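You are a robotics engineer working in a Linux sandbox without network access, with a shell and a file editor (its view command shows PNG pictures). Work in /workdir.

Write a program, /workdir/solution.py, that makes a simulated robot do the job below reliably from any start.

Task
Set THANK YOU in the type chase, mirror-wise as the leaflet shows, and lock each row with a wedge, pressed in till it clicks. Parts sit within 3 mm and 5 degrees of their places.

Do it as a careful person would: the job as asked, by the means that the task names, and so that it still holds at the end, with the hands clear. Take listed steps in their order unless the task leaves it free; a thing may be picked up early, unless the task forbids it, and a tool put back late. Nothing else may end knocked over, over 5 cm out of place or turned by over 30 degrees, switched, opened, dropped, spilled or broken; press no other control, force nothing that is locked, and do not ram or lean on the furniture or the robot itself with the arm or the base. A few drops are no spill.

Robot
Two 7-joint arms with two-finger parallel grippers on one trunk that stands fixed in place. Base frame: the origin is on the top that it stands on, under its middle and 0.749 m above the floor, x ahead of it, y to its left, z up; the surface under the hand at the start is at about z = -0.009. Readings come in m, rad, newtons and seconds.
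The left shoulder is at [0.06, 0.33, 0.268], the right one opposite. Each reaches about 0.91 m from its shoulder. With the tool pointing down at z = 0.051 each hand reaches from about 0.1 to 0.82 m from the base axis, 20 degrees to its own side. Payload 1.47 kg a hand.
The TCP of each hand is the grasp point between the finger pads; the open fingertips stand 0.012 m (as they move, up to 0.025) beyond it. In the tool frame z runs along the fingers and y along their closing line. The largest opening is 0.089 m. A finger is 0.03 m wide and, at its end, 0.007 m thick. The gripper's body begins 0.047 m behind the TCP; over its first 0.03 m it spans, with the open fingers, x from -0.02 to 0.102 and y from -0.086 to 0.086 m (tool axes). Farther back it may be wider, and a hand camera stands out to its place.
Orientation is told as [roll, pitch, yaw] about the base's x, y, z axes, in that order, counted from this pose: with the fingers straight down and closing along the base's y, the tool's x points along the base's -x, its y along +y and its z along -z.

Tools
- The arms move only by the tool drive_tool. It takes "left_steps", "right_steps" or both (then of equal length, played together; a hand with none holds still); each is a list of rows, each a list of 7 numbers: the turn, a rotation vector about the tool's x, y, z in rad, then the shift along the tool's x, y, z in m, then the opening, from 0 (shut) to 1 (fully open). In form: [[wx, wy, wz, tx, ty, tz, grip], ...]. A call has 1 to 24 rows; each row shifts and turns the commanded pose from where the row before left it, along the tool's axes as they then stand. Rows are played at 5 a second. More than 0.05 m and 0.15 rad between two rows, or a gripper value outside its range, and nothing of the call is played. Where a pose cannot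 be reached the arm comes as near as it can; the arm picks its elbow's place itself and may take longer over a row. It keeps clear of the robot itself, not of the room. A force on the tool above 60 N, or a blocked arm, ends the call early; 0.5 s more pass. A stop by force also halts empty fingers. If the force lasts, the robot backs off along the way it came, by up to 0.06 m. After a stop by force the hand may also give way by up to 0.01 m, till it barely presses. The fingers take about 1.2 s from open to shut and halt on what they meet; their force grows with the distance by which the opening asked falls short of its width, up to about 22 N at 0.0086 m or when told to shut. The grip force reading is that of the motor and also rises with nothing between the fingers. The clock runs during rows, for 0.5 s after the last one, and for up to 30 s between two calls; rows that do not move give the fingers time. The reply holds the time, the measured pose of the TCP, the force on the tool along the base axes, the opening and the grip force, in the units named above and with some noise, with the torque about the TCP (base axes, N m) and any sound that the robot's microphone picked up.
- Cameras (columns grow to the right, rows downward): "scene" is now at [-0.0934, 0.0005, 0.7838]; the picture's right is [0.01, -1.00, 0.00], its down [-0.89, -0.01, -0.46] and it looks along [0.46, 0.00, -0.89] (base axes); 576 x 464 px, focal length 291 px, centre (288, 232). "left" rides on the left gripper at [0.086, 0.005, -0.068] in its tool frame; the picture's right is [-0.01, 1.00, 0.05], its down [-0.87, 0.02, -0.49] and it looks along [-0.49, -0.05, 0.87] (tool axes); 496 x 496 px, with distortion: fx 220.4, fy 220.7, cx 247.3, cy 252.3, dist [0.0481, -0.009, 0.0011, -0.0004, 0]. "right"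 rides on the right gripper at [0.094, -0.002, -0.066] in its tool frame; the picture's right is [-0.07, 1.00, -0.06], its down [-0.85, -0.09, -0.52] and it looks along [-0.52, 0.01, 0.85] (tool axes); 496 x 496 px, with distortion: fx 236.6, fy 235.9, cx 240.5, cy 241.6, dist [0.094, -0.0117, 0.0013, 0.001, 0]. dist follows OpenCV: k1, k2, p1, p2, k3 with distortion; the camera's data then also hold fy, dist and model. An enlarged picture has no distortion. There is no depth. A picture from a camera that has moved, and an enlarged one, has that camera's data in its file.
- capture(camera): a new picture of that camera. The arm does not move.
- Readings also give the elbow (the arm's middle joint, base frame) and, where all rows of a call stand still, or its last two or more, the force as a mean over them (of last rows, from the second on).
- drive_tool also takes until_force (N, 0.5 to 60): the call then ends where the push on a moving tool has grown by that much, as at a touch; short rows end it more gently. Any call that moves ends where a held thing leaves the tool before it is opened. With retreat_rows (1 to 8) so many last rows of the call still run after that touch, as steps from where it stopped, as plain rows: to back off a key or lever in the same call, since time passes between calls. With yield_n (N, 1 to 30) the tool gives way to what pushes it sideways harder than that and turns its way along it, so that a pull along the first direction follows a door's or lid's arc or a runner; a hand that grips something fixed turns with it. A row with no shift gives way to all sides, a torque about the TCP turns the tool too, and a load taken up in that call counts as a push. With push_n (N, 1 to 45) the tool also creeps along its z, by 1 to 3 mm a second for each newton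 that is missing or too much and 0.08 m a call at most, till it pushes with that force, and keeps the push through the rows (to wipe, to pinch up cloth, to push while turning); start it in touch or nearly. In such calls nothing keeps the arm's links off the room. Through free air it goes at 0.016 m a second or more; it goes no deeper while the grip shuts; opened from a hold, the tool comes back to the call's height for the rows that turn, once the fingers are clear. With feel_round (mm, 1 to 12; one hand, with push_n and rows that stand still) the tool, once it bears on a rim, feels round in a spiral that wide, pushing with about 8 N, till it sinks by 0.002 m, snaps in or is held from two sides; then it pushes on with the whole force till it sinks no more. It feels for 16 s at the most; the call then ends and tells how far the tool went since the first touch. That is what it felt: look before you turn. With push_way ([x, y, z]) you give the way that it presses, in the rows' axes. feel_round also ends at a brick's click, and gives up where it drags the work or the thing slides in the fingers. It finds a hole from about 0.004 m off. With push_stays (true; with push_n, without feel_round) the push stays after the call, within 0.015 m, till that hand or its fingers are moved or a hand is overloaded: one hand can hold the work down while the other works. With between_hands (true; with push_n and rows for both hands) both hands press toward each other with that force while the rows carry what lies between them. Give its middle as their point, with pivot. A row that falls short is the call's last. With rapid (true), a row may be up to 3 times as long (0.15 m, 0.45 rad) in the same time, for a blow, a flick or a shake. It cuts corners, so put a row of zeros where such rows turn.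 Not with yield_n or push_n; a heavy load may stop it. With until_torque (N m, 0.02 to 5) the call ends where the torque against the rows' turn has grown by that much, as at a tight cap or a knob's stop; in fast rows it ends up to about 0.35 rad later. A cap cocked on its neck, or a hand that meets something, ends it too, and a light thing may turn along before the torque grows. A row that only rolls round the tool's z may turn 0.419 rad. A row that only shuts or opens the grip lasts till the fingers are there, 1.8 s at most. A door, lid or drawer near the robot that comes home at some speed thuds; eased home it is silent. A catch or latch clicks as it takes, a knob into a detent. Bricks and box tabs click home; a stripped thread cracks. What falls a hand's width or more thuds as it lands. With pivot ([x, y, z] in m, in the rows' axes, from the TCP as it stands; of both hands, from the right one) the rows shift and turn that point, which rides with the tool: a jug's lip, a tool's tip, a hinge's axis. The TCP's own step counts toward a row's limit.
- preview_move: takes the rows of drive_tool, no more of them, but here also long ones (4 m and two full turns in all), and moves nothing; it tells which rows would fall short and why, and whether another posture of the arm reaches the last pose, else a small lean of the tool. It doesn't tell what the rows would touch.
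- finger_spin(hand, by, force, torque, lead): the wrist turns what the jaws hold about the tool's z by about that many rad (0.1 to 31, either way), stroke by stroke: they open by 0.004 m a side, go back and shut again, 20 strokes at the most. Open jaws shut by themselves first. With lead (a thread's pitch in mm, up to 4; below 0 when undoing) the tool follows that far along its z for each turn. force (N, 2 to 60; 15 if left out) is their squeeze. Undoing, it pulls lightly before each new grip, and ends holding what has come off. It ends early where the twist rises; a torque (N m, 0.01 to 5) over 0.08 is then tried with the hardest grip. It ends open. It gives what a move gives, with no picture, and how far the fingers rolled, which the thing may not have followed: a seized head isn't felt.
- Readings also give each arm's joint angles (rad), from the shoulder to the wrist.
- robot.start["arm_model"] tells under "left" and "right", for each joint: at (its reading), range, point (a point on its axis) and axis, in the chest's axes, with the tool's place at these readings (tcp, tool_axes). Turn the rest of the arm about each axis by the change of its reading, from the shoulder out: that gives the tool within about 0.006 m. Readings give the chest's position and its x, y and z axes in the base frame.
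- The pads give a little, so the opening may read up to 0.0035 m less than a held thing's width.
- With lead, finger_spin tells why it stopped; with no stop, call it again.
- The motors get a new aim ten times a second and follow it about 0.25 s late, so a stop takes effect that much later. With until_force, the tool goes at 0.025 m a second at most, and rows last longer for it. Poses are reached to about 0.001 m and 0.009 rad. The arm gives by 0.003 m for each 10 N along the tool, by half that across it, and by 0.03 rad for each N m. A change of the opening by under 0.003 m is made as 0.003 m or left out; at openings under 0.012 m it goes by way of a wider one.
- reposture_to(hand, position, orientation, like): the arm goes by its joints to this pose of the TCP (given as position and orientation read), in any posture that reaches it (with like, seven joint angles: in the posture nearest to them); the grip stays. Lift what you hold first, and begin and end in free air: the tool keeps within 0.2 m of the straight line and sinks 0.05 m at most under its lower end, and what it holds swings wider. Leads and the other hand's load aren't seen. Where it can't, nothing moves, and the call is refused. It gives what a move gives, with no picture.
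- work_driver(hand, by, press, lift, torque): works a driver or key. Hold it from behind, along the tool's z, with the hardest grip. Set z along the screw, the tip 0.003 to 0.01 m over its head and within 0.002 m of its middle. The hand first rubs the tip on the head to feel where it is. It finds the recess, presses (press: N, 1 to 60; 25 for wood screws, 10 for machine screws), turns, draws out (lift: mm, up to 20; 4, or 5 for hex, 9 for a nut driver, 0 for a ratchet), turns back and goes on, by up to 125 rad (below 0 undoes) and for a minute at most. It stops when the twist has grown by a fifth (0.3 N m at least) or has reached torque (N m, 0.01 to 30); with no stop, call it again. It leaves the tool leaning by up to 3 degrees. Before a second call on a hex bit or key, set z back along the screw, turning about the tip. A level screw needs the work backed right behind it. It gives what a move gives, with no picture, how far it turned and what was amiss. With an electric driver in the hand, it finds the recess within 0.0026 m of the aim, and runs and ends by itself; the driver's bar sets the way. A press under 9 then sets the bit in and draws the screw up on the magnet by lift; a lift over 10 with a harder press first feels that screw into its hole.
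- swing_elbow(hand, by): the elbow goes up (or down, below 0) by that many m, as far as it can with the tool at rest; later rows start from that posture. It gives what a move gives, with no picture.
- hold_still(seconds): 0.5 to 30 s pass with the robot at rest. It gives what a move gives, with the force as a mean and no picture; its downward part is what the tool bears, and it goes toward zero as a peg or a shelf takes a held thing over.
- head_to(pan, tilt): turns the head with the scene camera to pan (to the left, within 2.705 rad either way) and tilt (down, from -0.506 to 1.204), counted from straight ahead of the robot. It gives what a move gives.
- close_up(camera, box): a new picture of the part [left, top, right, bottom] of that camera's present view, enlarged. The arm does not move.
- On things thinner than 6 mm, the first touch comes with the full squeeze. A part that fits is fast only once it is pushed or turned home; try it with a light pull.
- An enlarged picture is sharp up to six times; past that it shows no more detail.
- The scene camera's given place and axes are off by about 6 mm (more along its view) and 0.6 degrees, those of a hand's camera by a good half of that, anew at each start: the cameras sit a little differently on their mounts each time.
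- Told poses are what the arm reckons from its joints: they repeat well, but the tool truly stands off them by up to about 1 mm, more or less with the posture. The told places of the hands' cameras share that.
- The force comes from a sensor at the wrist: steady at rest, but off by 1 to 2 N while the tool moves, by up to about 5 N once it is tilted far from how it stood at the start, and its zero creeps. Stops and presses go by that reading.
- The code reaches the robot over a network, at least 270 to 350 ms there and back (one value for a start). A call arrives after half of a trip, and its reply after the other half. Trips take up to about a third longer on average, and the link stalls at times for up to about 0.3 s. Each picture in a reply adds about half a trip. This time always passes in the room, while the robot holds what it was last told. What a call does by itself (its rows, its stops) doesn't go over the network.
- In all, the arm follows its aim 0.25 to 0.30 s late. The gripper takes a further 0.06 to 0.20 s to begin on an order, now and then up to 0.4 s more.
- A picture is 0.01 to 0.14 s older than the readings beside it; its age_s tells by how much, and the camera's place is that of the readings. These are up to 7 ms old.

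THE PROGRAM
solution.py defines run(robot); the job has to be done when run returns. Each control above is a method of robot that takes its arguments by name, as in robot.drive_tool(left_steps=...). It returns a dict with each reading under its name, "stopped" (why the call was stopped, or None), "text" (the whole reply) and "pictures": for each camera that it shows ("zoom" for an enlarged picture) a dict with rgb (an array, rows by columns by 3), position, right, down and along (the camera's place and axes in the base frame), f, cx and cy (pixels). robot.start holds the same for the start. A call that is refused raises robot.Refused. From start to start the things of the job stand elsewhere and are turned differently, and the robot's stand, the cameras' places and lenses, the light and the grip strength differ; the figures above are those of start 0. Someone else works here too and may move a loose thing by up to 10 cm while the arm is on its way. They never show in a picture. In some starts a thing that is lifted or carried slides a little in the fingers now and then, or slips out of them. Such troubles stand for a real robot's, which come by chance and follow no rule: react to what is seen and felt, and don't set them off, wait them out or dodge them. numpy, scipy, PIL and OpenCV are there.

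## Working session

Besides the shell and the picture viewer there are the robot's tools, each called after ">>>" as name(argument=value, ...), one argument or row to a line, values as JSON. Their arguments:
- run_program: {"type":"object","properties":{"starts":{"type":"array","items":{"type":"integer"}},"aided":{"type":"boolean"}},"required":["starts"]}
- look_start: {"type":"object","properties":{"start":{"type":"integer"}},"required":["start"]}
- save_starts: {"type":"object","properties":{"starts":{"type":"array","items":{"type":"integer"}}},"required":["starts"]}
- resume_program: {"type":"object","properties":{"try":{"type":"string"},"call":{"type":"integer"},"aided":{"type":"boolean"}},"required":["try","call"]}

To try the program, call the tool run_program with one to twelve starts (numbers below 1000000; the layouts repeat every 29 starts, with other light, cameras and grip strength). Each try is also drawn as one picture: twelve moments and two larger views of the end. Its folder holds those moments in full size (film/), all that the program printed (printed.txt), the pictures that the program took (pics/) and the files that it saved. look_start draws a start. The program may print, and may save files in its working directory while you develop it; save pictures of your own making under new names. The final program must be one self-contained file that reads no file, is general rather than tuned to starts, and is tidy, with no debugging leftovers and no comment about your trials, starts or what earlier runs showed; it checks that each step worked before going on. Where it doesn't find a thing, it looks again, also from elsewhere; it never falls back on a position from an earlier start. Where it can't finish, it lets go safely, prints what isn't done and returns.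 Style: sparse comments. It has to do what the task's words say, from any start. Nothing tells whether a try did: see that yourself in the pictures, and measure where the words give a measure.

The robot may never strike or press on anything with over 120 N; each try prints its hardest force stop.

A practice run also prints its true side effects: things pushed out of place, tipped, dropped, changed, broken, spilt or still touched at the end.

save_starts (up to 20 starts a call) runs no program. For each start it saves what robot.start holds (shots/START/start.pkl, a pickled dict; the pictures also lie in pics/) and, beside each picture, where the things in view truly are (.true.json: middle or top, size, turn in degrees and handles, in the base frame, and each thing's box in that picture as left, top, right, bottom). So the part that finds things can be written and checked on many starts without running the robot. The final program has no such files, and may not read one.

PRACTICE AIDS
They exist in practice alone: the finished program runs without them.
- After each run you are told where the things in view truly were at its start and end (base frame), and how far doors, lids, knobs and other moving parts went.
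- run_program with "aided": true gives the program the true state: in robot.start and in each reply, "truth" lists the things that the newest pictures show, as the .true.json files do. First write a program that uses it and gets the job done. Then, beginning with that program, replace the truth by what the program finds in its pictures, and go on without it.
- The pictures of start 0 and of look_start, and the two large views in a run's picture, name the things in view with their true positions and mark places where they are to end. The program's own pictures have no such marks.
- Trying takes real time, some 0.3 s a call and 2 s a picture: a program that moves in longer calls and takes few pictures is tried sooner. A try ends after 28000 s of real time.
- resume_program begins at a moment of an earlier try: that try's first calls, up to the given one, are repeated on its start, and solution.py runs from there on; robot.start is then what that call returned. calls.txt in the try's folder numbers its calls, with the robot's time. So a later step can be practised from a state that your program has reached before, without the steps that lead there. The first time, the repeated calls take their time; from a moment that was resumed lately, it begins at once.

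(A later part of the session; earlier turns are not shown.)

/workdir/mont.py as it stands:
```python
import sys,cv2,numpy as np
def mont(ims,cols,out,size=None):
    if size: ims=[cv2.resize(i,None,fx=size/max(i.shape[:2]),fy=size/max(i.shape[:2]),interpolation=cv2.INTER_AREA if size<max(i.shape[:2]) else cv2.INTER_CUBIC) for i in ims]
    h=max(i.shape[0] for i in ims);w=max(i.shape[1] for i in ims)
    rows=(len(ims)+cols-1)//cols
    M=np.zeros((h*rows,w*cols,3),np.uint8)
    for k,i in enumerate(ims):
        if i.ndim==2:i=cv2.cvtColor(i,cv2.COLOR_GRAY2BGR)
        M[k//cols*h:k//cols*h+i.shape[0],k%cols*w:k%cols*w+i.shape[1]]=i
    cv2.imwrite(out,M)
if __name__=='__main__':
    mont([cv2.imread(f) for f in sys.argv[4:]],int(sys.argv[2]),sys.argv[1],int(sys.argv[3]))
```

```bash
cd /workdir && cat src/g_plan.py
```

```text
# ---------------------------------------------------------------- planning

HOVER = 0.06
OWN_GAP = 0.014  # the robot refuses to come closer to itself
EXTRA_MOVE = 3.0  # the cost of putting a part down and taking it anew

Reach = collections.namedtuple("Reach", "cost hover q")
Pick = collections.namedtuple("Pick", "cost arm grasp opening reach")
Move = collections.namedtuple("Move", "cost part pick rest reach place")


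def tight(clearance, wanted):
    return 3 * max(0, 1 - clearance / wanted) ** 2


def cheapest(options, enough=0.0):
    best = None
    for option in filter(None, options):
        if best is None or option.cost < best.cost:
            best = option
        if best.cost <= enough:
            break
    return best


def grasp_at(part, tip, back, closing):
    """The tool's pose in the part's axes, with the middle of the fingertips at tip."""
    R = np.column_stack([np.cross(closing, -back), closing, -back])
    return Pose(tip + back * fingertip(2 * part.extent(closing)), R)


def setting_grasps(part):
    """By the ends, high enough to clear the frame, with no finger beside the neighbour."""
    tip = np.array([min(0, part.extent(EX) - FINGER - MM), 0,
                    (SLOT_DEPTH * part.shape.scale + 2.3) * MM - part.extent(EZ)])
    return [grasp_at(part, tip, EZ, closing) for closing in (EY, -EY)]


def turning_grasps(part, up):
    """Leaning so that the fingers clear both the face it lies on and the one it is to stand on."""
    clear = (1.5 if part.kind == WEDGE else 2.2) * MM
    for new_up, (lean, cost), side in itertools.product((EX, -EX) if up[2] else (EZ,),
                                                        ((1.05, 0), (0.93, 0.6), (0.8, 1.5), (0.6, 2.0)), (1, -1)):
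        tip = sum(a * (clear + FINGER * k - part.extent(a)) for a, k in ((up, np.sin(lean)), (new_up, np.cos(lean))))
        yield cost, grasp_at(part, tip, up * np.cos(lean) + new_up * np.sin(lean), side * np.cross(up, new_up)), new_up


def carrying_grasps(part, up):
    for along in (sign * np.roll(up, k) for k in (1, 2) for sign in (1, -1)):
        for lean, aside, depth, side in itertools.product((0, 0.26, 0.52, 0.79), (0, 0.008), (0.016, 0.010), (1, -1)):
            low = max(2.5 * MM - part.extent(up), part.extent(up) - depth - 0.01 * lean)
            corner = up * low + along * (FINGER * (1 - lean / 0.79) + aside)
            back = up * np.cos(lean) + along * np.sin(lean)
            tip = corner + FINGER * (up * np.sin(lean) - along * np.cos(lean))
            yield lean + 50 * (aside + 0.016 - depth), grasp_at(part, tip, back, side * np.cross(up, along)), up


def finger_overlap(part, grasp):
    """How far the part reaches in between the fingers."""
    return fingertip(2 * part.extent(grasp.R[:, 1])) - Box(grasp.inv(), part.shape.half).corners()[:, 2].min()


def way_out(tool, pose):
    """The direction in which the tool leaves a part, scaled to a unit rise."""
    way = pose.R @ upper_face(pose) - tool.R[:, 2]
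    return way / max(way[2], 0.5)


class Planner:
    def __init__(self, arms, room):
        self.arms, self.room = arms, room
        self.failures = []
        self.parking = {}
        for name, arm in arms.items():
            pose = Pose((0.32, 0.38 * SIDE[name], 0.25), rot(EZ * np.pi) @ DOWN)
            self.parking[name] = Reach(0, pose, next(arm.postures(pose))[1])

    def arm_gaps(self, arm, q, opening, other_q=None):
        """The arm's clearance from the robot itself and from the room."""
        other = self.arms[OTHER[arm.name]]
        fixed = np.vstack([POST, *other.balls(self.parking[other.name].q if other_q is None else other_q, OPEN)])
        upper, forearm, hand = arm.balls(q, opening)
        moving = np.vstack([forearm, hand])
        return min(gap(hand, upper), gap(moving, fixed)), self.room.wide_gap(moving)

    def posture(self, arm, tool, hover, opening):
        best = None
        for awkward, q in arm.postures(tool):
            if best is not None and best.cost <= awkward:
                break
            above = arm.solve(hover, q)
            if above is None:
                continue
            own, wide = np.min([self.arm_gaps(arm, angles, opening) for angles in (q, above)], axis=0)
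            if own > OWN_GAP and wide > 0:
                spare = np.minimum(q - arm.limits[:, 0], arm.limits[:, 1] - q).min()
                cost = awkward + tight(own - OWN_GAP, 0.015) / 2 + tight(wide, 0.02) + tight(spare, 0.25)
                best = cheapest([best, Reach(cost, hover, above)])
                if best.cost < 0.5:
                    break
        if best is None:
            return None
        failed = sum(who is arm and alike(pose, hover, 0.012, 0.15) for who, pose in self.failures)
        return best._replace(cost=best.cost + 1.5 * failed)

    def reach(self, arm, part, pose, grasp, opening, setting=False):
        """What it costs to bring the open fingers round a part that lies at a pose."""
        tool, room = pose * grasp, self.room
        way = way_out(tool, pose)
        fingers, hand = placed(tool, finger_balls(round(opening, 3))), placed(tool, arm.hand_balls(opening))
        if room.floor_gap(hand) < 2 * MM or fingers[:, 2].min() < pose.p[2] - part.extent(pose.R[2]) + MM:
            return None
        swept = np.vstack([balls + np.r_[way * rise, 0] for balls in (fingers, hand) for rise in (0, 0.012)]
                          + [placed(tool, finger_balls(round(2 * part.extent(grasp.R[:, 1]), 3)))])
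        skip = [p for p in room.parts if p is part or setting and p.seat is not None]
        near = min(room.part_gap(swept, skip), 3 * room.chase_gap(swept), room.floor_gap(hand))
        if near < 0.5 * MM or room.wide_gap(swept) < 0:
            return None
        reach = self.posture(arm, tool, tool.moved(way * HOVER), opening)
        return reach and reach._replace(cost=reach.cost + tight(near, 4 * MM))

    def pick(self, arm, part, pose, grasp, cost=0.0):
        for play, extra in ((0.011, 0), (0.006, 0.8)):
            opening = 2 * part.extent(grasp.R[:, 1]) + play
            if reach := self.reach(arm, part, pose, grasp, opening):
                travel = 0.04 * np.abs(reach.q - arm.q).max() + 0.5 * np.linalg.norm(pose.p - arm.points[0])
                return Pick(cost + extra + reach.cost + travel, arm, grasp, opening, reach)
        return None

    def settings(self, part, place):
        """The ways to hold a part at its place, as (arm, grasp, its pose there, reach)."""
        seat = self.room.chase * place.seat(self.room.scale)
        return [(arm, turn * grasp, seat * turn, reach)
                for arm in self.arms.values() for grasp in setting_grasps(part)
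                if (reach := self.reach(arm, part, seat, grasp, 2 * part.extent(EY) + 0.006, setting=True))
                for turn in (Pose(), HALF_TURN)[:1 + (part.kind in EITHER_WAY)]]

    def direct(self, part, pose, place, settings):
        return cheapest(Move(pick.cost + reach.cost + 0.06 * np.abs(reach.q - pick.reach.q).max(),
                             part, pick, rest, reach, place)
                        for arm, grasp, rest, reach in settings if (pick := self.pick(arm, part, pose, grasp)))

    def picks(self, part, pose, grasps):
        """Each arm's best few picks, each with the face that is to be up afterwards."""
        found, grasps = [], sorted(grasps(part, upper_face(pose)), key=lambda g: g[0])
        for arm in self.arms.values():
            own = []
            for cost, grasp, up in grasps:
                if len(own) == 4 and own[-1][0].cost < cost + 0.5:
                    break
                if pick := self.pick(arm, part, pose, grasp, cost):
                    own = sorted(own + [(pick, up)], key=lambda p: p[0].cost)[:4]
            found += own
        return sorted(found, key=lambda p: p[0].cost)

    def spots(self, part, away):
        spots = [(0.0, p) for p in self.room.ledges()] + [(0.8, p + EZ * BOARD / 2) for p in self.room.flat_spots]
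        for cost, point in spots:
            if away and np.linalg.norm(point - part.pose.p) < 0.06:
                continue
            free = self.room.part_gap(np.r_[point + EZ * 0.008, np.linalg.norm(part.shape.half)][None], [part])
            if free > MM:
                yield (2 - cost if away else cost) + tight(free, 0.006) / 3, point

    def put_downs(self, part, picks, onward, away=False):
        for spot_cost, point in sorted(self.spots(part, away), key=lambda s: s[0]):
            moves = []
            for yaw, (pick, up) in itertools.product(ANGLES[::6], picks):
                rest = Pose(point + EZ * part.extent(up), rot(EZ * (yaw + self.room.chase.yaw)) @ face_up(up))
                if reach := self.reach(pick.arm, part, rest, pick.grasp, pick.opening):
                    cost = pick.cost + reach.cost + spot_cost + 0.06 * np.abs(reach.q - pick.reach.q).max()
                    moves.append(Move(cost, part, pick, rest, reach, None))
            best = None
            for move in sorted(moves, key=lambda m: m.cost):
                if best is not None and best.cost < move.cost + 0.6:
                    break
                if (further := onward(move.rest)) is not None:
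                    best = cheapest([best, move._replace(cost=move.cost + further)])
            yield best

    def transfer(self, part, grasps, onward, away=False):
        picks = self.picks(part, part.pose, grasps)
        return cheapest(self.put_downs(part, picks, onward, away), picks[0][0].cost + 1.6) if picks else None

    def next_move(self, part, place):
        """Sets the part, or turns it up, or carries it to where that can be done, or clears a neighbour away."""
        seat = self.room.chase * place.seat(self.room.scale)
        needed = np.column_stack([Box(seat, part.shape.half * (0.6, 0.6, 1)).corners(), np.full(8, 0.014)])
        settings = self.settings(part, place)
        skip = [p for p in self.room.parts if p is part or p.seat is not None]
        if not settings or self.room.part_gap(needed, skip) < 0:
            return self.clearing(seat.p, part)

        def onward(pose):
            if upright(pose):
                best = self.direct(part, pose, place, settings)
            else:
                best = cheapest(pick for pick, _ in self.picks(part, pose, turning_grasps))
            return best and best.cost

        move = None
        if upright(part.pose):
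            move = self.direct(part, part.pose, place, settings)
        elif tilt_of(part.pose) < 0.05:
            move = self.transfer(part, turning_grasps, onward)
        if move is None or move.cost > EXTRA_MOVE:
            carry = self.transfer(part, carrying_grasps, onward)
            move = cheapest([move, carry and carry._replace(cost=carry.cost + EXTRA_MOVE - 1)])
        return move or self.clearing(part.pose.p, part)

    def clearing(self, point, spared):
        for part in sorted(self.room.loose, key=lambda p: np.linalg.norm(p.pose.p - point)):
            if part is not spared and np.linalg.norm(part.pose.p - point) < 0.08:
                if move := self.transfer(part, carrying_grasps, lambda pose: 0.0, away=True):
                    return move
        raise Trouble(f"no way was found to bring the {spared.kind} to its place")

    def viewpoint(self, arms, point, distance, eyes=()):
        """An arm and a reach that put its camera on a point, from another side than the given eyes."""
        options = []
        for arm, yaw, lean, farther in itertools.product(arms, ANGLES[::4], (0, 0.3, -0.3), (0, 0.05)):
            R = rot(EZ * yaw) @ DOWN @ rot(-EY * lean)
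            camera = Pose(R=R) * arm.mount
            tool = Pose(point - camera((0, 0, distance + farther)), R)
            side = unit(-camera.R[:2, 2])
            repeat = sum(max(0, 0.4 + side @ unit((eye - point)[:2])) ** 2 for eye in eyes)
            travel = 0.05 * (3 - np.trace(arm.pose.R.T @ R)) + 0.3 * arm.parked
            travel += 2 * np.linalg.norm(point - arm.points[0])
            options.append((repeat + travel + abs(lean) + 10 * farther, arm, tool))
        best, owner = None, None
        for cost, arm, tool in sorted(options, key=lambda o: o[0]):
            if best is not None and best.cost < cost + 0.1:
                break
            reach = self.posture(arm, tool, tool, arm.width)
            if reach and (best is None or reach.cost + cost < best.cost):
                best, owner = reach._replace(cost=reach.cost + cost), arm
        if best is None:
            raise Trouble("no hand can look there")
        return owner, best

    def path_gap(self, arm, q):
        """The least clearance in a posture, as a share of what is wanted on the way."""
        tool, room = arm.forward(q)[0], self.room
        own, wide = self.arm_gaps(arm, q, arm.width, self.arms[OTHER[arm.name]].q)
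        low = placed(tool, np.vstack([finger_balls(round(arm.width, 3))[::4], arm.hand_balls(arm.width)]))
        if arm.part is not None:
            load = np.column_stack([Box(tool * arm.grasp.inv(), arm.part.shape.half).corners(), np.zeros(8)])
            low, wide = np.vstack([low, load]), min(wide, room.wide_gap(load))
        return min((own - OWN_GAP + 0.004) / 0.012, wide / 0.02,
                   min(room.part_gap(low, [arm.part]), room.floor_gap(low)) / 0.012)

    def route(self, arm, reach):
        """Stations through which the arm gets to a reach by its joints without meeting anything."""
        def lifted(pose, q, rise):
            return arm.solve(pose.moved(EZ * rise), q)

        def tucked(q):
            return np.array([q[0] + q[2], -0.6, 0, 2.65, 0, 1.09, q[6]])

        @functools.cache
        def leg(a, b):
            count = int(np.abs(np.subtract(a, b) * (1, 1, 1, 1, 0.7, 0.7, 0.3)).max() / 0.05) + 3
            return min(self.path_gap(arm, q) for q in np.linspace(a, b, count)[1:-1])

        routes = [[]]
        for rise in (0.04, 0.11):
            first, last = lifted(arm.pose, arm.q, rise), lifted(reach.hover, reach.q, rise)
            routes += [[last], [first], [first, last]]
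        halfway = (arm.q + reach.q) / 2
        between = Pose((arm.pose.p + reach.hover.p) / 2, arm.forward(halfway)[0].R)
        routes += [[lifted(between.moved(EX * x), halfway, 0.03)] for x in (0, 0.08, -0.08, 0.16, -0.16)]
        routes.append([lifted(arm.pose, arm.q, 0.23 - arm.pose.p[2])])
        middle = tucked(halfway)
        routes += [[middle], [first, middle, last], [tucked(arm.q), tucked(reach.q)],
                   [first, tucked(arm.q), tucked(reach.q), last]]
        wanted = min(1, 0.9 * self.path_gap(arm, arm.q), 0.9 * self.path_gap(arm, reach.q)) - 0.05
        best, least = None, min(0, wanted - 0.2)
        for stations in routes:
            if all(q is not None for q in stations):
                clear = min(leg(tuple(a), tuple(b)) for a, b in itertools.pairwise([arm.q, *stations, reach.q]))
                if clear > least:
                    best, least = stations, clear
                if best is not None and least >= wanted:
                    break
        if best is None:
            raise Trouble(f"no free way was found for the {arm.name} arm")
        return [Reach(0, arm.forward(q)[0], q) for q in best] + [reach]
```

```bash
cd /workdir && cat src/h_scout.py
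```

```text
# ---------------------------------------------------------------- looking about

HALF_TURNS = [Pose(R=rot(axis * np.pi)) for axis in (EX, EY, EZ)]


def evidence(shape, pose, views, covers):
    """Like support, but favours the guess that explains more edges."""
    return sum(len(v.trace(shape, pose, covers)[0]) * (v.support(shape, pose, covers) - 0.5) for v in views)


def hand_eye(views, fits, scale, height, free_scale):
    """The camera's error on its mount and the size of the chase that bring all sightings of it to agree."""
    def misfit(x):
        error, chase = Pose(x[:3], rot(x[3:6])), Pose((*x[6:8], height), rot(EZ * x[8]))
        out = [x[:3] / 0.004, x[3:6] / 0.008, [x[9] / (0.03 if free_scale else 1e-5)]]
        for view, fit in zip(views, fits):
            seen = view.pose.inv() * fit
            seen = view.pose * error * Pose(seen.p * (1 + x[9]), seen.R)
            out += [(seen.p - chase.p) / (0.4 * MM), rotvec(seen.R @ chase.R.T) / 0.003]
        return np.concatenate(out)

    x = least_squares(misfit, np.r_[np.zeros(6), fits[-1].p[:2], fits[-1].yaw, 0], loss="soft_l1", x_scale=0.01).x
    note("hand_eye", x[:6] * 1e3, scale * (1 + x[9]) * 204, x[6:8] * 1e3, height * 1e3, "\n", misfit(x)[7:].reshape(-1, 6))  #D
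    if np.abs(misfit(x)[7:]).max() > 7:
        raise Trouble("the sightings of the chase do not agree")
    return Pose(x[:3], rot(x[3:6])), Pose((*x[6:8], height), rot(EZ * x[8])), scale * (1 + x[9])


class Scout(Body):
    """Moves the arms about and keeps what is known of the room up to date."""

    def __init__(self, robot):
        super().__init__(robot)
        self.room = Room()
        self.planner = Planner(self.arms, self.room)
        self.scene_error = Pose()
        self.dismissed = []
        self.attempt = None
        self.chase_lost = False

    def travel(self, arm, reach):
        self.attempt = (arm, reach.hover)
        if not alike(arm.pose, reach.hover, 0.002, 0.02):
            for station in self.planner.route(arm, reach):
                self.reposture(arm, station.hover, station.q)
                if np.abs(arm.q - station.q).max() > 0.2: note("posture differs", station.q, arm.q)  #D

    def park(self, *arms):
        for arm in sorted(arms, key=lambda a: SIDE[a.name] * a.pose.p[1]):
            if not arm.parked:
                self.travel(arm, self.planner.parking[arm.name])
                arm.parked = True

    def go(self, arm, reach):
        self.park(self.arms[OTHER[arm.name]])
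        self.travel(arm, reach)

    def visit(self, point, distance, radius, views=(), arms=None):
        """Takes a hand's camera to a point and gives that arm and its view."""
        for _ in range(4):
            arm, reach = self.planner.viewpoint(arms or self.arms.values(), point, distance, [v.pose.p for v in views])
            try:
                self.go(arm, reach)
                return arm, self.look(arm, point, radius)
            except Trouble:
                self.planner.failures += [self.attempt] * 3
        raise Trouble("no hand could get there to look")

    def scene_views(self):
        self.park(*self.arms.values())
        self.call("head_to", pan=0.0, tilt=1.05)
        lens = self.call("capture", camera="scene")["pictures"]["scene"]
        views = [view_of(lens, Pose())]
        for xs, ys in itertools.product(((0.04, 0.3), (0.29, 0.6)), ((-0.5, -0.19), (-0.2, 0.12), (0.11, 0.42))):
            corners = np.array([(x, y, 0) for x in xs for y in ys])
            views.append(self.close_up("scene", lens, camera_pose(lens), corners, Pose()))
        for view in views:
            view.pose = self.scene_error * view.pose
        columns = [(0.06, 0.33 * side, z) for side in (1, -1) for z in np.linspace(0.15, 0.3, 12)]
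        return views, colour_at(views[0], columns)

    def map_room(self, views, white):
        room = self.room
        top = overhead(views, MAP_LOW, MAP_HIGH, room.table, 0.0015)
        bare = bare_top(top, white, chase_box(room.chase, room.scale))
        room.leaflet = find_leaflet(top, bare, room.table)
        robot = np.zeros(bare.shape, np.uint8)
        for ball in np.vstack([POST] + [b for arm in self.arms.values() for b in arm.balls(arm.q, arm.width)]):
            if top.pose.local(ball[:3])[2] > 0.25:
                centre = top.project(ball[:3]).astype(int).tolist()
                cv2.circle(robot, centre, int((ball[3] + 0.035) / top.pixel(ball[:3])), 1, -1)
        room.map_clutter(top, bare, robot > 0)

    def align_scene(self, views, white, guess):
        """Corrects the head camera by where a hand has seen the chase."""
        room = self.room
        pose = guess
        for reach in (6 * MM, 2 * MM):
            pose, _ = refine(shape_of("chase", room.scale), pose, views[1:], reach, FLAT)
        if not alike(pose, room.chase, 0.05, 0.05):
            raise Trouble("the chase has been moved")
        error = room.chase * pose.inv()
        self.scene_error = error * self.scene_error
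        for view in views:
            view.pose = error * view.pose
        room.table = room.chase.p[2] - CHASE[2] * room.scale * MM
        self.map_room(views, white)
        return room.chase

    def prepare(self):
        room = self.room
        self.scene_error, room.parts = Pose(), []
        views, white = self.scene_views()
        seen, scale, support = find_chase(overhead(views, MAP_LOW, MAP_HIGH, 0, 0.0015), white, 0.011, (0.93, 1, 1.07))
        note("chase", _ps(seen), scale * 204, support)  #D
        if support < 0.5:
            raise Trouble("the chase was not found")
        room.chase, room.scale = seen, scale
        self.map_room(views, white)
        arms = sorted(self.arms.values(), key=lambda a: np.linalg.norm(a.points[0] - seen.p))
        self.fit_chase(self.visit(seen.p, 0.32, 0.16, arms=arms[:1])[1])
        seen = self.align_scene(views, white, seen)
        for arm in arms:
            self.calibrate(arm, free_scale=arm is arms[0])
        self.align_scene(views, white, seen)
        self.spot(views, WORK_LOW, WORK_HIGH, white, room.bare)

    def calibrate(self, arm, free_scale):
        """Looks at the chase from all round and feels its height, to learn how the camera really sits."""
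        room, views, fits = self.room, [], []
        arm.mount_error = Pose()
        for distance, offset in ((0.27, (0.06, 0)), (0.18, (-0.04, 0)), (0.25, (-0.05, 0.04)), (0.18, (0.04, 0)),
                                 (0.2, (0, -0.04))):
            self.visit(room.chase((*offset, 0)), distance, None, views, [arm])
            views.append(self.look(arm, room.chase.p, 0.135))
            self.fit_chase(views[-1])
            fits.append(refine(shape_of("chase", room.scale), room.chase, views[-1:], 2 * MM)[0])
        floors = [(x, middle, -SLOT_DEPTH) for _, _, middle in SLOTS for x in range(-40, 41, 8)]
        arm.white = colour_at(views[-1], room.chase(np.array(floors) * MM))
        arm.mount_error, room.chase, room.scale = hand_eye(views, fits, room.scale, self.feel_chase(arm), free_scale)

    def feel_chase(self, arm):
        room, opening = self.room, 0.025
        tools = [Pose(point + EZ * fingertip(opening), rot(EZ * yaw) @ DOWN)
                 for point in room.ledges() for yaw in ANGLES[::6]]
        reach = cheapest(reach._replace(cost=reach.cost + 0.2 * np.abs(reach.q - arm.q).max()) for tool in tools
                         if (reach := self.planner.posture(arm, tool, tool.moved(EZ * 0.04), opening)))
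        if reach is None:
            return room.chase.p[2]
        self.grip(arm, opening)
        self.go(arm, reach)
        touched = self.touch(arm, reach.hover.moved(-EZ * 0.053), 3.0)
        height = arm.pose.p[2] - fingertip(opening)
        note("felt", height * 1e3, "seen", room.chase.p[2] * 1e3)  #D
        self.drive(arm, reach.hover)
        self.grip(arm, 0.07)
        if not touched or abs(height - room.chase.p[2]) > 0.012:
            raise Trouble("the chase was not felt where it was seen")
        return height

    def fit_chase(self, view):
        room = self.room
        shape, covers = shape_of("chase", room.scale), [part.box for part in room.parts]
        pose, support = refine(shape, room.chase, [view], 3 * MM, FLAT, covers)
        if support < 0.75:
            top = overhead([view], room.chase.p[:2] - 0.17, room.chase.p[:2] + 0.17, room.chase.p[2], 0.0012)
            poses = [room.chase.moved(EZ * z, EZ * a) for z in (-0.008, 0, 0.008) for a in (-0.06, -0.03, 0, 0.03, 0.06)]
            guesses = [refine(shape, g, [view], 7 * MM, FLAT, covers)[0] for g in sweep(shape, top, poses, 0.036, 0.004)]
            pose, support = best_fit(shape, guesses + [pose], [view], freedom=FLAT, covers=covers)
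        note("chase", _ps(pose), support)  #D
        self.chase_lost = support < 0.6
        if self.chase_lost:
            raise Trouble("the chase is not where it was")
        room.move_chase(pose)

    def missing(self):
        wanted = collections.Counter([*"".join(ROWS), *[WEDGE] * len(ROWS)])
        return list(wanted - collections.Counter(part.kind for part in self.room.parts))

    def covers(self, part=None):
        return [p.box for p in self.room.parts if p is not part] + self.room.frame_boxes()

    def refit(self, part, view):
        """Finds a part again near where it was. Tells whether it is there."""
        covers = [box for box in self.covers(part) if box.distance(part.pose.p) < 0.04]
        pose, support = refine(part.shape, part.pose, [view], covers=covers)
        if support < 0.75 or not part.sure:
            turned = [part.pose.moved(turn=EZ * a) for a in (-0.2, -0.1, 0, 0.1, 0.2)]
            guesses = sweep(part.shape, view, turned, 0.014, 0.002, covers)
            guesses = [refine(part.shape, g, [view], 3.5 * MM, covers=covers)[0] for g in guesses]
            pose, support = best_fit(part.shape, guesses + [pose], [view], reach=2 * MM, covers=covers)
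        note("  refit", part.kind, _ps(pose), support, "moved", (pose.p - part.pose.p) * 1e3)  #D
        if support < 0.6:
            return False
        part.pose = levelled(pose)
        part.sure |= part.kind != WEDGE and upright(pose)
        return True

    def check_round(self, part, view):
        """Brings a part and the loose ones round it up to date."""
        part.lost = not self.refit(part, view)
        if part.lost:
            raise Trouble(f"the {part.kind} is not where it was")
        for other in self.room.loose:
            if other is not part and view.shows(view.project(other.box.corners())).mean() > 0.7:
                self.refit(other, view)

    def spot(self, views, low, high, white, ground, least=0.66):
        """Adds the parts that the views of one standpoint show."""
        room, z = self.room, self.room.table + BOARD / 2
        top = overhead(views, low, high, z + 0.02, 0.0007)
        floor = top.ground(np.dstack(np.indices(top.valid.shape)[::-1]), z)
        allowed = top.valid & (sample(np.uint8(ground), room.top.project(floor)) > 0)
        found = find_letters(top, allowed, z + 0.026, room.scale, views if len(views) == 1 else None)
        for letter, pose in {letter: pose for _, letter, pose in sorted(found, key=lambda f: f[0])}.items():
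            known = next((part for part in room.parts if part.kind == letter), None)
            note("  letter", letter, _ps(pose))  #D
            if known is None:
                room.parts.append(Part(letter, room.scale, levelled(pose)))
            elif known.seat is None and np.linalg.norm((known.pose.p - pose.p)[:2]) > 0.015:
                known.pose, known.sure = levelled(pose), False
        for part in room.parts:
            allowed &= ~covered(top, part.box.corners(), 4)
        on_chase = covered(top, chase_box(room.chase, room.scale).corners(), 4)
        points = lumps(top, allowed & ~on_chase, z + 0.009)[:12] + lumps(top, allowed & on_chase, z + 0.016)[:6]
        guesses = []
        for kind, point in itertools.product(self.missing()[-3:], points):
            pose, support = resting_fit(shape_of(kind, room.scale), top, point, FACES[1::2], [top],
                                        freedom=FREE * (1, 1, 0.05, 1, 1, 1))
            brass = support > 0 and is_brass(top, pose, white)
            guesses.append((support + (0.12 * brass if kind == WEDGE else -0.1 * brass), kind, pose))
        for score, kind, pose in sorted(guesses, key=lambda g: -g[0]):
            if score < least or kind not in self.missing():
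                continue
            if all(np.linalg.norm((p - pose.p)[:2]) > 0.02 for p in self.dismissed + [k.pose.p for k in room.parts]):
                note("  lump", kind, _ps(pose), score)  #D
                self.examine(pose)

    def examine(self, guess):
        """Looks at a thing from three sides to tell whether it is a missing part, and which way up."""
        room, views, guesses = self.room, [], []
        covers = [box for box in self.covers() if box.distance(guess.p) < 0.05]
        shapes = [shape_of(kind, room.scale) for kind in self.missing()]

        def plausible(shape, pose):
            bottom = pose.p[2] - np.abs(pose.R[2]) @ shape.half - room.table
            return (np.linalg.norm((pose.p - guess.p)[:2]) < 0.03 and -0.004 < bottom < 0.036
                    and room.part_gap(np.r_[pose.p, 0.004][None]) > 0)

        for _ in range(3):
            view = self.visit(guess.p, 0.17, 0.05, views)[1]
            views.append(view)
            top = overhead([view], guess.p[:2] - 0.05, guess.p[:2] + 0.05, guess.p[2], 0.0004)
            fits = [(shape, *resting_fit(shape, top, guess.p, [face], [view], covers))
                    for shape in shapes for face in FACES + [guess.R]]
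            fits += [(shape_of(letter, room.scale), pose, support) for support, letter, pose
                     in find_letters(top, top.valid, guess.p[2] + 0.005, room.scale, [view]) if letter in self.missing()]
            fits = [fit for fit in fits if fit[2] > 0.45 and plausible(*fit[:2])]
            guesses += sorted(fits, key=lambda fit: -evidence(*fit[:2], [view], covers))[:3]
            if not guesses:
                break

        def best_of(options):
            options = [(s, refine(s, pose, views, 4 * MM, covers=covers)[0]) for s, pose, *_ in options]
            options = [(s, *refine(s, pose, views, 1.5 * MM, covers=covers)) for s, pose in options]
            note("   options", [(s.kind, int(evidence(s, p, views, covers)), round(u, 2)) for s, p, u in options])  #D
            return max(options, key=lambda fit: evidence(*fit[:2], views, covers))

        if guesses:
            _, pose, _ = best_of(guesses)
            shape, pose, support = best_of((s, pose * turn) for s in shapes for turn in [Pose(), *HALF_TURNS])
            note("  examined", shape.kind, _ps(pose), upper_face(pose), support)  #D
            if support > 0.62 and plausible(shape, pose):
                room.parts.append(Part(shape.kind, room.scale, levelled(pose)))
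                room.parts[-1].sure = True
                return
        self.dismissed.append(guess.p)

    def survey(self, least=0.66):
        room = self.room
        views, white = self.scene_views()
        top = overhead(views, MAP_LOW, MAP_HIGH, room.table, 0.0015)
        _, support = refine(shape_of("chase", room.scale), room.chase, [top], 4 * MM, SLIDING,
                            [part.box for part in room.parts])
        if support < 0.6 or self.chase_lost:
            pose, _, support = find_chase(top, white, room.chase.p[2], [room.scale])
            if support < 0.35:
                raise Trouble("the chase was not found")
            room.move_chase(pose)
        self.chase_lost = False
        self.map_room(views, white)
        self.spot(views, WORK_LOW, WORK_HIGH, white, room.bare, least)

    def scan(self, point, least=0.66):
        point = np.r_[point[:2], self.room.table + BOARD]
        arm, view = self.visit(point, 0.3, 0.15)
        self.spot([view], point[:2] - 0.14, point[:2] + 0.14, arm.white, self.room.clutter > 0, least)

    def search(self, least=0.66):
        """Looks by hand for missing parts, first where the arms hide the top from the head."""
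        points = [(0.2, -0.34), (0.2, 0.34)] + [(x, y) for x in (0.2, 0.4) for y in (-0.11, 0.11)]
        for point in points + [(0.4, -0.34), (0.4, 0.3)]:
            if self.missing():
                self.scan(np.array(point), least)
```

```bash
cd /workdir && cat src/i_job.py; cat dev/log.py dev/main.py; cat replay.py
```

```text
# ---------------------------------------------------------------- the job

class Compositor(Scout):
    def __init__(self, robot):
        super().__init__(robot)
        self.places = [Place(row, index) for row, word in enumerate(ROWS) for index in range(len(word) + 1)]
        self.prepared = False
        self.origin = None

    def work(self):
        setbacks = 0
        for _ in range(150):
            try:
                self.recover()
                if not self.prepared:
                    self.prepare()
                    self.prepared = True
                    self.search()
                place = next((place for place in self.places if not place.done), None)
                if place is not None:
                    self.advance(place)
                    setbacks *= not place.done
                elif self.inspect():
                    return
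            except Trouble as trouble:
                note("TROUBLE", trouble)  #D
                self.planner.failures += [self.attempt] if self.attempt else []
                setbacks += 1
                if setbacks > 10 or self.bumps > 1:
                    print(f"Giving up: {trouble}.")
                    return

    def recover(self):
        """Puts down what is still held, gets the fingers clear, and looks for what has gone astray."""
        room = self.room
        for arm in self.arms.values():
            if arm.part is None and arm.opening < arm.width + 0.002 and arm.opening < 0.01:
                self.grip(arm, max(arm.width + 0.008, 0.02))
            rise = room.table + 0.085 - arm.pose.p[2]
            if rise > 0.004:
                self.touch(arm, arm.pose.moved(EZ * rise), 15.0)
            if arm.part is not None:
                self.put_down(self.origin)
        lost = [part for part in room.parts if part.lost]
        room.parts = [part for part in room.parts if not part.lost]
        if self.prepared and self.chase_lost:
            self.survey()
        for part in lost:
            if part.kind in self.missing():
                self.scan(part.pose.p)

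    def advance(self, place):
        room = self.room
        if place.part is not None:
            return self.press(place)
        parts = [part for part in room.loose if part.kind == place.kind]
        if not parts:
            return self.find(place.kind)
        seat = room.chase * place.seat(room.scale)
        part = min(parts, key=lambda p: np.linalg.norm(p.pose.p - seat.p) - upright(p.pose))
        move = self.planner.next_move(part, place) if part.sure else None
        part = move.part if move else part
        if not part.sure:
            return self.confirm(part)
        note("MOVE", part.kind, move.pick.arm.name, "set" if move.place else "put", move.cost, "pick", move.pick.cost, "lean", np.degrees(np.arccos(-move.pick.reach.hover.R[2, 2])), "->", _ps(move.rest))  #D
        if self.take(part, move.pick):
            return self.set_part(move) if move.place else self.put_down(move)

    def find(self, kind):
        for least in (0.66, 0.52):
            self.survey(least)
            if kind in self.missing():
                self.search(least)
            if kind not in self.missing():
                return
            self.dismissed = []
        raise Trouble(f"the {kind} was not found")

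    def confirm(self, part):
        self.check_round(part, self.visit(part.pose.p, 0.19, 0.085)[1])
        if not part.sure:
            self.room.parts.remove(part)
            self.examine(part.pose)

    def take(self, part, pick):
        """Picks a part up. Gives False if a last look calls for another plan."""
        arm, planned = pick.arm, part.pose
        self.grip(arm, pick.opening)
        self.go(arm, pick.reach)
        self.check_round(part, self.look(arm, part.pose.p, 0.06))
        if not (alike(planned, part.pose, 0.005, 0.12)
                and self.planner.reach(arm, part, part.pose, pick.grasp, pick.opening)):
            return False
        pose, tool = part.pose, part.pose * pick.grasp
        way = way_out(tool, pose)
        if self.touch(arm, tool.moved(way * 0.03)) or self.touch(arm, tool):
            note("early touch", (arm.pose.p - tool.p) * 1e3, arm.force)  #D
            if finger_overlap(part, pose.inv() * arm.pose) < 5 * MM or arm.pose.p[2] - tool.p[2] > 0.007:
                raise Trouble(f"the fingers met something on the way to the {part.kind}")
            self.drive(arm, arm.aim.moved(way * MM))
        self.grip(arm, 0)
        closing = pick.grasp.R[:, 1]
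        note("gripped", arm.width * 1e3, 2e3 * part.extent(closing), arm.force, (arm.pose.p - tool.p) * 1e3)  #D
        if not -4.5 * MM < arm.width - 2 * part.extent(closing) < 1.5 * MM:
            self.grip(arm, pick.opening)
            raise Trouble(f"the fingers did not close on the {part.kind}")
        offset = pose.local(arm.pose.p)
        arm.part, arm.grasp = part, Pose(offset - closing * (offset @ closing), pick.grasp.R)
        self.origin = Move(0, part, pick, pose, pick.reach, None)
        self.drive(arm, tool.moved(way * HOVER), 0.012)
        return True

    def see_held(self, arm):
        """Measures how the part sits in the fingers."""
        part = arm.part
        view = self.look(arm, part.pose.p, 0.04, masked=False)
        view.pose = arm.pose.inv() * view.pose
        covers = finger_boxes(Pose(), 2 * part.extent(np.round(arm.grasp.R[:, 1])))
        sliding, turning = (dict(freedom=np.array([0.006, 0.002, 0.006, 1e-4, turn, 1e-4]), covers=covers)
                            for turn in (1e-4, 0.3))
        held = arm.grasp.inv()
        pose, support = refine(part.shape, held, [view], **turning)
        if support < 0.78:
            slid = [held.moved((x, 0, z), EY * a) for x in (-0.004, 0, 0.004) for z in (-0.003, 0, 0.003, 0.006)
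                    for a in (-0.25, 0, 0.25)]
            pose, _ = best_fit(part.shape, [pose] + slid, [view], reach=3.5 * MM, **turning)
            pose, support = refine(part.shape, pose, [view], **turning)
        if alike(pose, held, 1, 0.05):
            pose, _ = refine(part.shape, Pose(pose.p, held.R), [view], **sliding)
        note("held", (pose.p - held.p) * 1e3, np.degrees(rotvec(pose.R @ held.R.T)[1]), support)  #D
        if support > 0.5:
            arm.grasp = pose.inv()
            part.pose = arm.pose * pose
        return support > 0.5

    def let_go(self, arm, opening, hover):
        part, arm.part = arm.part, None
        self.grip(arm, opening)
        self.drive(arm, arm.aim.moved(way_out(arm.pose, part.pose) * (hover.p[2] - arm.pose.p[2])), 0.015)

    def put_down(self, move):
        arm, part = move.pick.arm, move.part
        self.go(arm, move.reach)
        self.see_held(arm)
        tool = move.rest * arm.grasp
        if not alike(tool, move.rest * move.pick.grasp, 0.02, 0.12):
            tool = move.rest * move.pick.grasp
        touched = self.touch(arm, tool.moved(EZ * 0.035)) or self.touch(arm, tool.moved(-EZ * 0.02), 3.0)
        note("put", touched, (arm.pose.p - tool.p) * 1e3, arm.force)  #D
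        self.let_go(arm, move.pick.opening, move.reach.hover)
        part.pose = levelled(part.pose)

    def set_part(self, move):
        arm, part, place, room = move.pick.arm, move.part, move.place, self.room
        seat = room.chase.inv() * move.rest
        self.go(arm, move.reach)
        place.clicks_before = self.clicks
        for nudge in (0, 0, 0.5, -0.5, 0, 0.9, -0.9, 0.3, -0.3, 1.4, -1.4):
            if nudge == 0:
                if not self.see_held(arm):
                    raise Trouble(f"the {part.kind} is not seen in the fingers")
                self.fit_chase(self.look(arm, room.chase(seat.p * (0.8, 0.5, 0)), 0.1))
            tool = room.chase * seat * arm.grasp
            if placed(tool, finger_balls(0.034))[:, 2].min() < room.chase.p[2] + 0.3 * MM:
                raise Trouble(f"the {part.kind} sits badly in the fingers")
            entry = tool.moved(room.chase.R @ (0 if part.kind == WEDGE else -4, nudge, 0) * MM)
            blocked = self.touch(arm, entry.moved(EZ * (0.025 if arm.pose.p[2] > tool.p[2] + 0.03 else 0.013)))
            blocked = blocked or self.touch(arm, entry.moved(-EZ * 0.004))
            note("entry", nudge, blocked, room.chase.R.T @ (arm.pose.p - entry.p) * 1e3, room.chase.R.T @ arm.force)  #D
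            if arm.pose.p[2] - tool.p[2] < (0.008 if part.kind == WEDGE else 0.003):
                break
            self.drive(arm, arm.aim.moved(EZ * 0.004))
        else:
            raise Trouble(f"the {part.kind} does not go into its slot")
        if part.kind == WEDGE:
            self.drive(arm, arm.aim.moved(-EZ * 0.02), 0.0015, until_force=10.0)
            place.clicked = self.clicks > place.clicks_before
            note("pushed", (arm.pose.p - tool.p) * 1e3, arm.force, place.clicked)  #D
        else:
            self.touch(arm, arm.aim.moved(room.chase.R @ (4.2, 0, 0.6) * MM), 3.0)
            note("slid", room.chase.R.T @ (arm.pose.p - tool.p) * 1e3, room.chase.R.T @ arm.force)  #D
        self.let_go(arm, 2 * part.extent(EY) + 0.006, move.reach.hover)
        place.part, part.seat = part, seat
        self.check_set(arm, [place])

    def press(self, place):
        """Presses a wedge home with the fingertips."""
        room, part = self.room, place.part
        seat = room.chase * place.seat(room.scale)
        tools = [seat * Pose((part.extent(EX) - FINGER - 0.0025, 0, part.extent(EZ) + fingertip(0)), turn.R @ DOWN)
                 for turn in (Pose(), HALF_TURN)]
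        best = cheapest(Pick(reach.cost + 0.2 * np.abs(reach.q - arm.q).max(), arm, seat.inv() * tool, 0.0, reach)
                        for arm in self.arms.values() for tool in tools
                        if (reach := self.planner.posture(arm, tool, tool.moved(EZ * 0.05), 0.03)))
        if best is None:
            raise Trouble("no hand reaches the wedge")
        arm = best.arm
        self.go(arm, best.reach)
        self.grip(arm, 0)
        self.check_set(arm, [place])
        tool = room.chase * place.seat(room.scale) * best.grasp
        self.touch(arm, tool.moved(EZ * 0.015)) or self.touch(arm, tool.moved(-EZ * 0.004))
        note("press touch", (arm.pose.p - tool.p) * 1e3, arm.force)  #D
        if arm.pose.p[2] - tool.p[2] > 0.009:
            raise Trouble("the fingers met something above the wedge")
        for force in (18.0, 32.0, 46.0, 55.0):
            self.drive(arm, arm.aim.moved(-EZ * 0.03), 0.0015, until_force=force)
            place.clicked = self.clicks > place.clicks_before
            note("pressed", force, (arm.pose.p - tool.p) * 1e3, place.clicked)  #D
            if place.clicked:
                break
        self.drive(arm, tool.moved(EZ * 0.05))
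        self.grip(arm, 0.05)
        self.check_set(arm, [place])
        if not place.clicked:
            place.vacate()
            raise Trouble(f"{place} did not click")

    def check_set(self, arm, places):
        """Makes sure by a picture that the parts of these places sit in them."""
        room = self.room
        view = self.look(arm, room.chase(np.mean([place.part.seat.p for place in places], 0) * (0.8, 0.5, 0)), 0.1)
        self.fit_chase(view)
        for place in places:
            part = place.part
            wanted = room.chase * part.seat
            part.lost = not self.refit(part, view)
            off = wanted.local(part.pose.p)
            note("check", part.kind, off * 1e3, np.degrees(rotvec(wanted.R.T @ part.pose.R)))  #D
            proud = 0.009 if part.kind == WEDGE and not place.clicked else 0.0025
            if part.lost or np.hypot(*off[:2]) > 0.004 or off[2] > proud or not alike(wanted, part.pose, 1, 0.08):
                place.vacate()
                raise Trouble(f"{place} is not in its place")
            part.pose = wanted

    def inspect(self):
        for row in range(len(ROWS)):
            places = [place for place in self.places if place.row == row]
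            arm, _ = self.visit(np.mean([place.part.pose.p for place in places], 0), 0.2, None)
            self.check_set(arm, places)
        return True

    def finish(self):
        for step in (self.recover, lambda: self.park(*self.arms.values())):
            try:
                step()
            except Trouble as trouble:
                print(f"While clearing the hands: {trouble}.")
        undone = [str(place) for place in self.places if not place.done]
        print("Not done: " + ", ".join(undone) + "." if undone else "THANK YOU is set and both rows are locked.")


def run(robot):
    compositor = Compositor(robot)
    compositor.work()
    compositor.finish()


import pickle as _pk, time as _time, traceback as _tb
np.set_printoptions(precision=2, suppress=True, linewidth=170)
_NOTES = []
def note(*a):
    _NOTES.append(f"[{len(_Rec.calls)}] " + " ".join(f"{x:.2f}" if isinstance(x, (float, np.floating)) else str(x) for x in a))
def _ps(p):
    return "None" if p is None else f"{p.p*1e3} y{np.degrees(np.arctan2(-p.R[0,1],p.R[1,1])):.1f} t{np.degrees(np.arccos(np.clip(p.R[2,2],-1,1))):.1f}"
class _Rec:
    calls = []
    def __init__(s, robot): s._r = robot; s.start = robot.start; s.Refused = robot.Refused
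    def __getattr__(s, name):
        def f(**k):
            try: r = getattr(s._r, name)(**k)
            except s.Refused as e:
                _Rec.calls.append((name, k, str(e))); note("REFUSED", name, e); raise
            _Rec.calls.append((name, k, r))
            std = ("left_", "right_", "clock", "chest", "head", "left joints", "right joints")
            extra = [l for l in r["text"].splitlines() if not l.startswith(std)] if "clock" in r else []
            extra = [l for l in extra if "as much as was asked" not in l]
            if extra: note(name, r["clock"], " | ".join(extra)[:230])
            return r
        return f
def _dump(robot):
    _pk.dump((robot.start, _Rec.calls), open("calls.pkl", "wb"))
    open("notes.txt", "w").write("\n".join(_NOTES) + "\n")
_run = run
def run(robot):
    rec = _Rec(robot)
    try: _run(rec)
    except Exception:
        note(_tb.format_exc()); print(_tb.format_exc()[-400:])
    print("calls", len(_Rec.calls), "cpu", round(_time.process_time()), "troubles", [n[:70] for n in _NOTES if "TROUBLE" in n][:6])
    _dump(robot)
"""python3 replay.py RUN_DIR [stop_at] : replays the recorded replies; import for J=replay(dir, n)"""
import sys,pickle,subprocess,builtins,numpy as np
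subprocess.run('cd /workdir; cat src/*.py dev/log.py > devlib.py',shell=True)
sys.path.insert(0,'/workdir')
import devlib as L
from devlib import *
from mont import mont
class Stop(BaseException): pass
class Fake:
    class Refused(Exception): pass
    def __init__(s,d,n):
        s.start,s.calls=pickle.load(open(f'/workdir/runs/{d}/calls.pkl','rb'));s.i=0;s.n=min(n,len(s.calls))
    def __getattr__(s,name):
        def f(**k):
            if s.i>=s.n: raise Stop('end')
            nm,kk,r=s.calls[s.i]
            if nm!=name: raise Stop(f'diverged at {s.i}: {name} vs recorded {nm}')
            s.i+=1
            if isinstance(r,str): raise s.Refused(r)
            return r
        return f
def replay(d,n=10**6):
    L._Rec.calls.clear();L._NOTES.clear()
    fake=Fake(d,n);J=Compositor(L._Rec(fake));J.fake=fake
    try: J.work()
    except Stop as e: print(e)
    return J
def draw(view,items,k=1):
    im=cv2.resize(np.where(view.valid[...,None],view.rgb[...,::-1],view.rgb[...,::-1]//2+np.uint8([60,0,0])),None,fx=k,fy=k,interpolation=cv2.INTER_CUBIC)
    for it in items:
        _,uv,_,_=view.trace(it[0],it[1],it[2] if len(it)>2 else ())
        for u in uv: cv2.circle(im,tuple(np.round(((u+.5)*k-.5)*8).astype(int)),7,(0,255,0),-1,cv2.LINE_AA,3)
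    return im
if __name__=='__main__':
    replay(sys.argv[1],*map(int,sys.argv[2:3]));print('\n'.join(L._NOTES[-int((sys.argv[3:] or [40])[0]):]))
```

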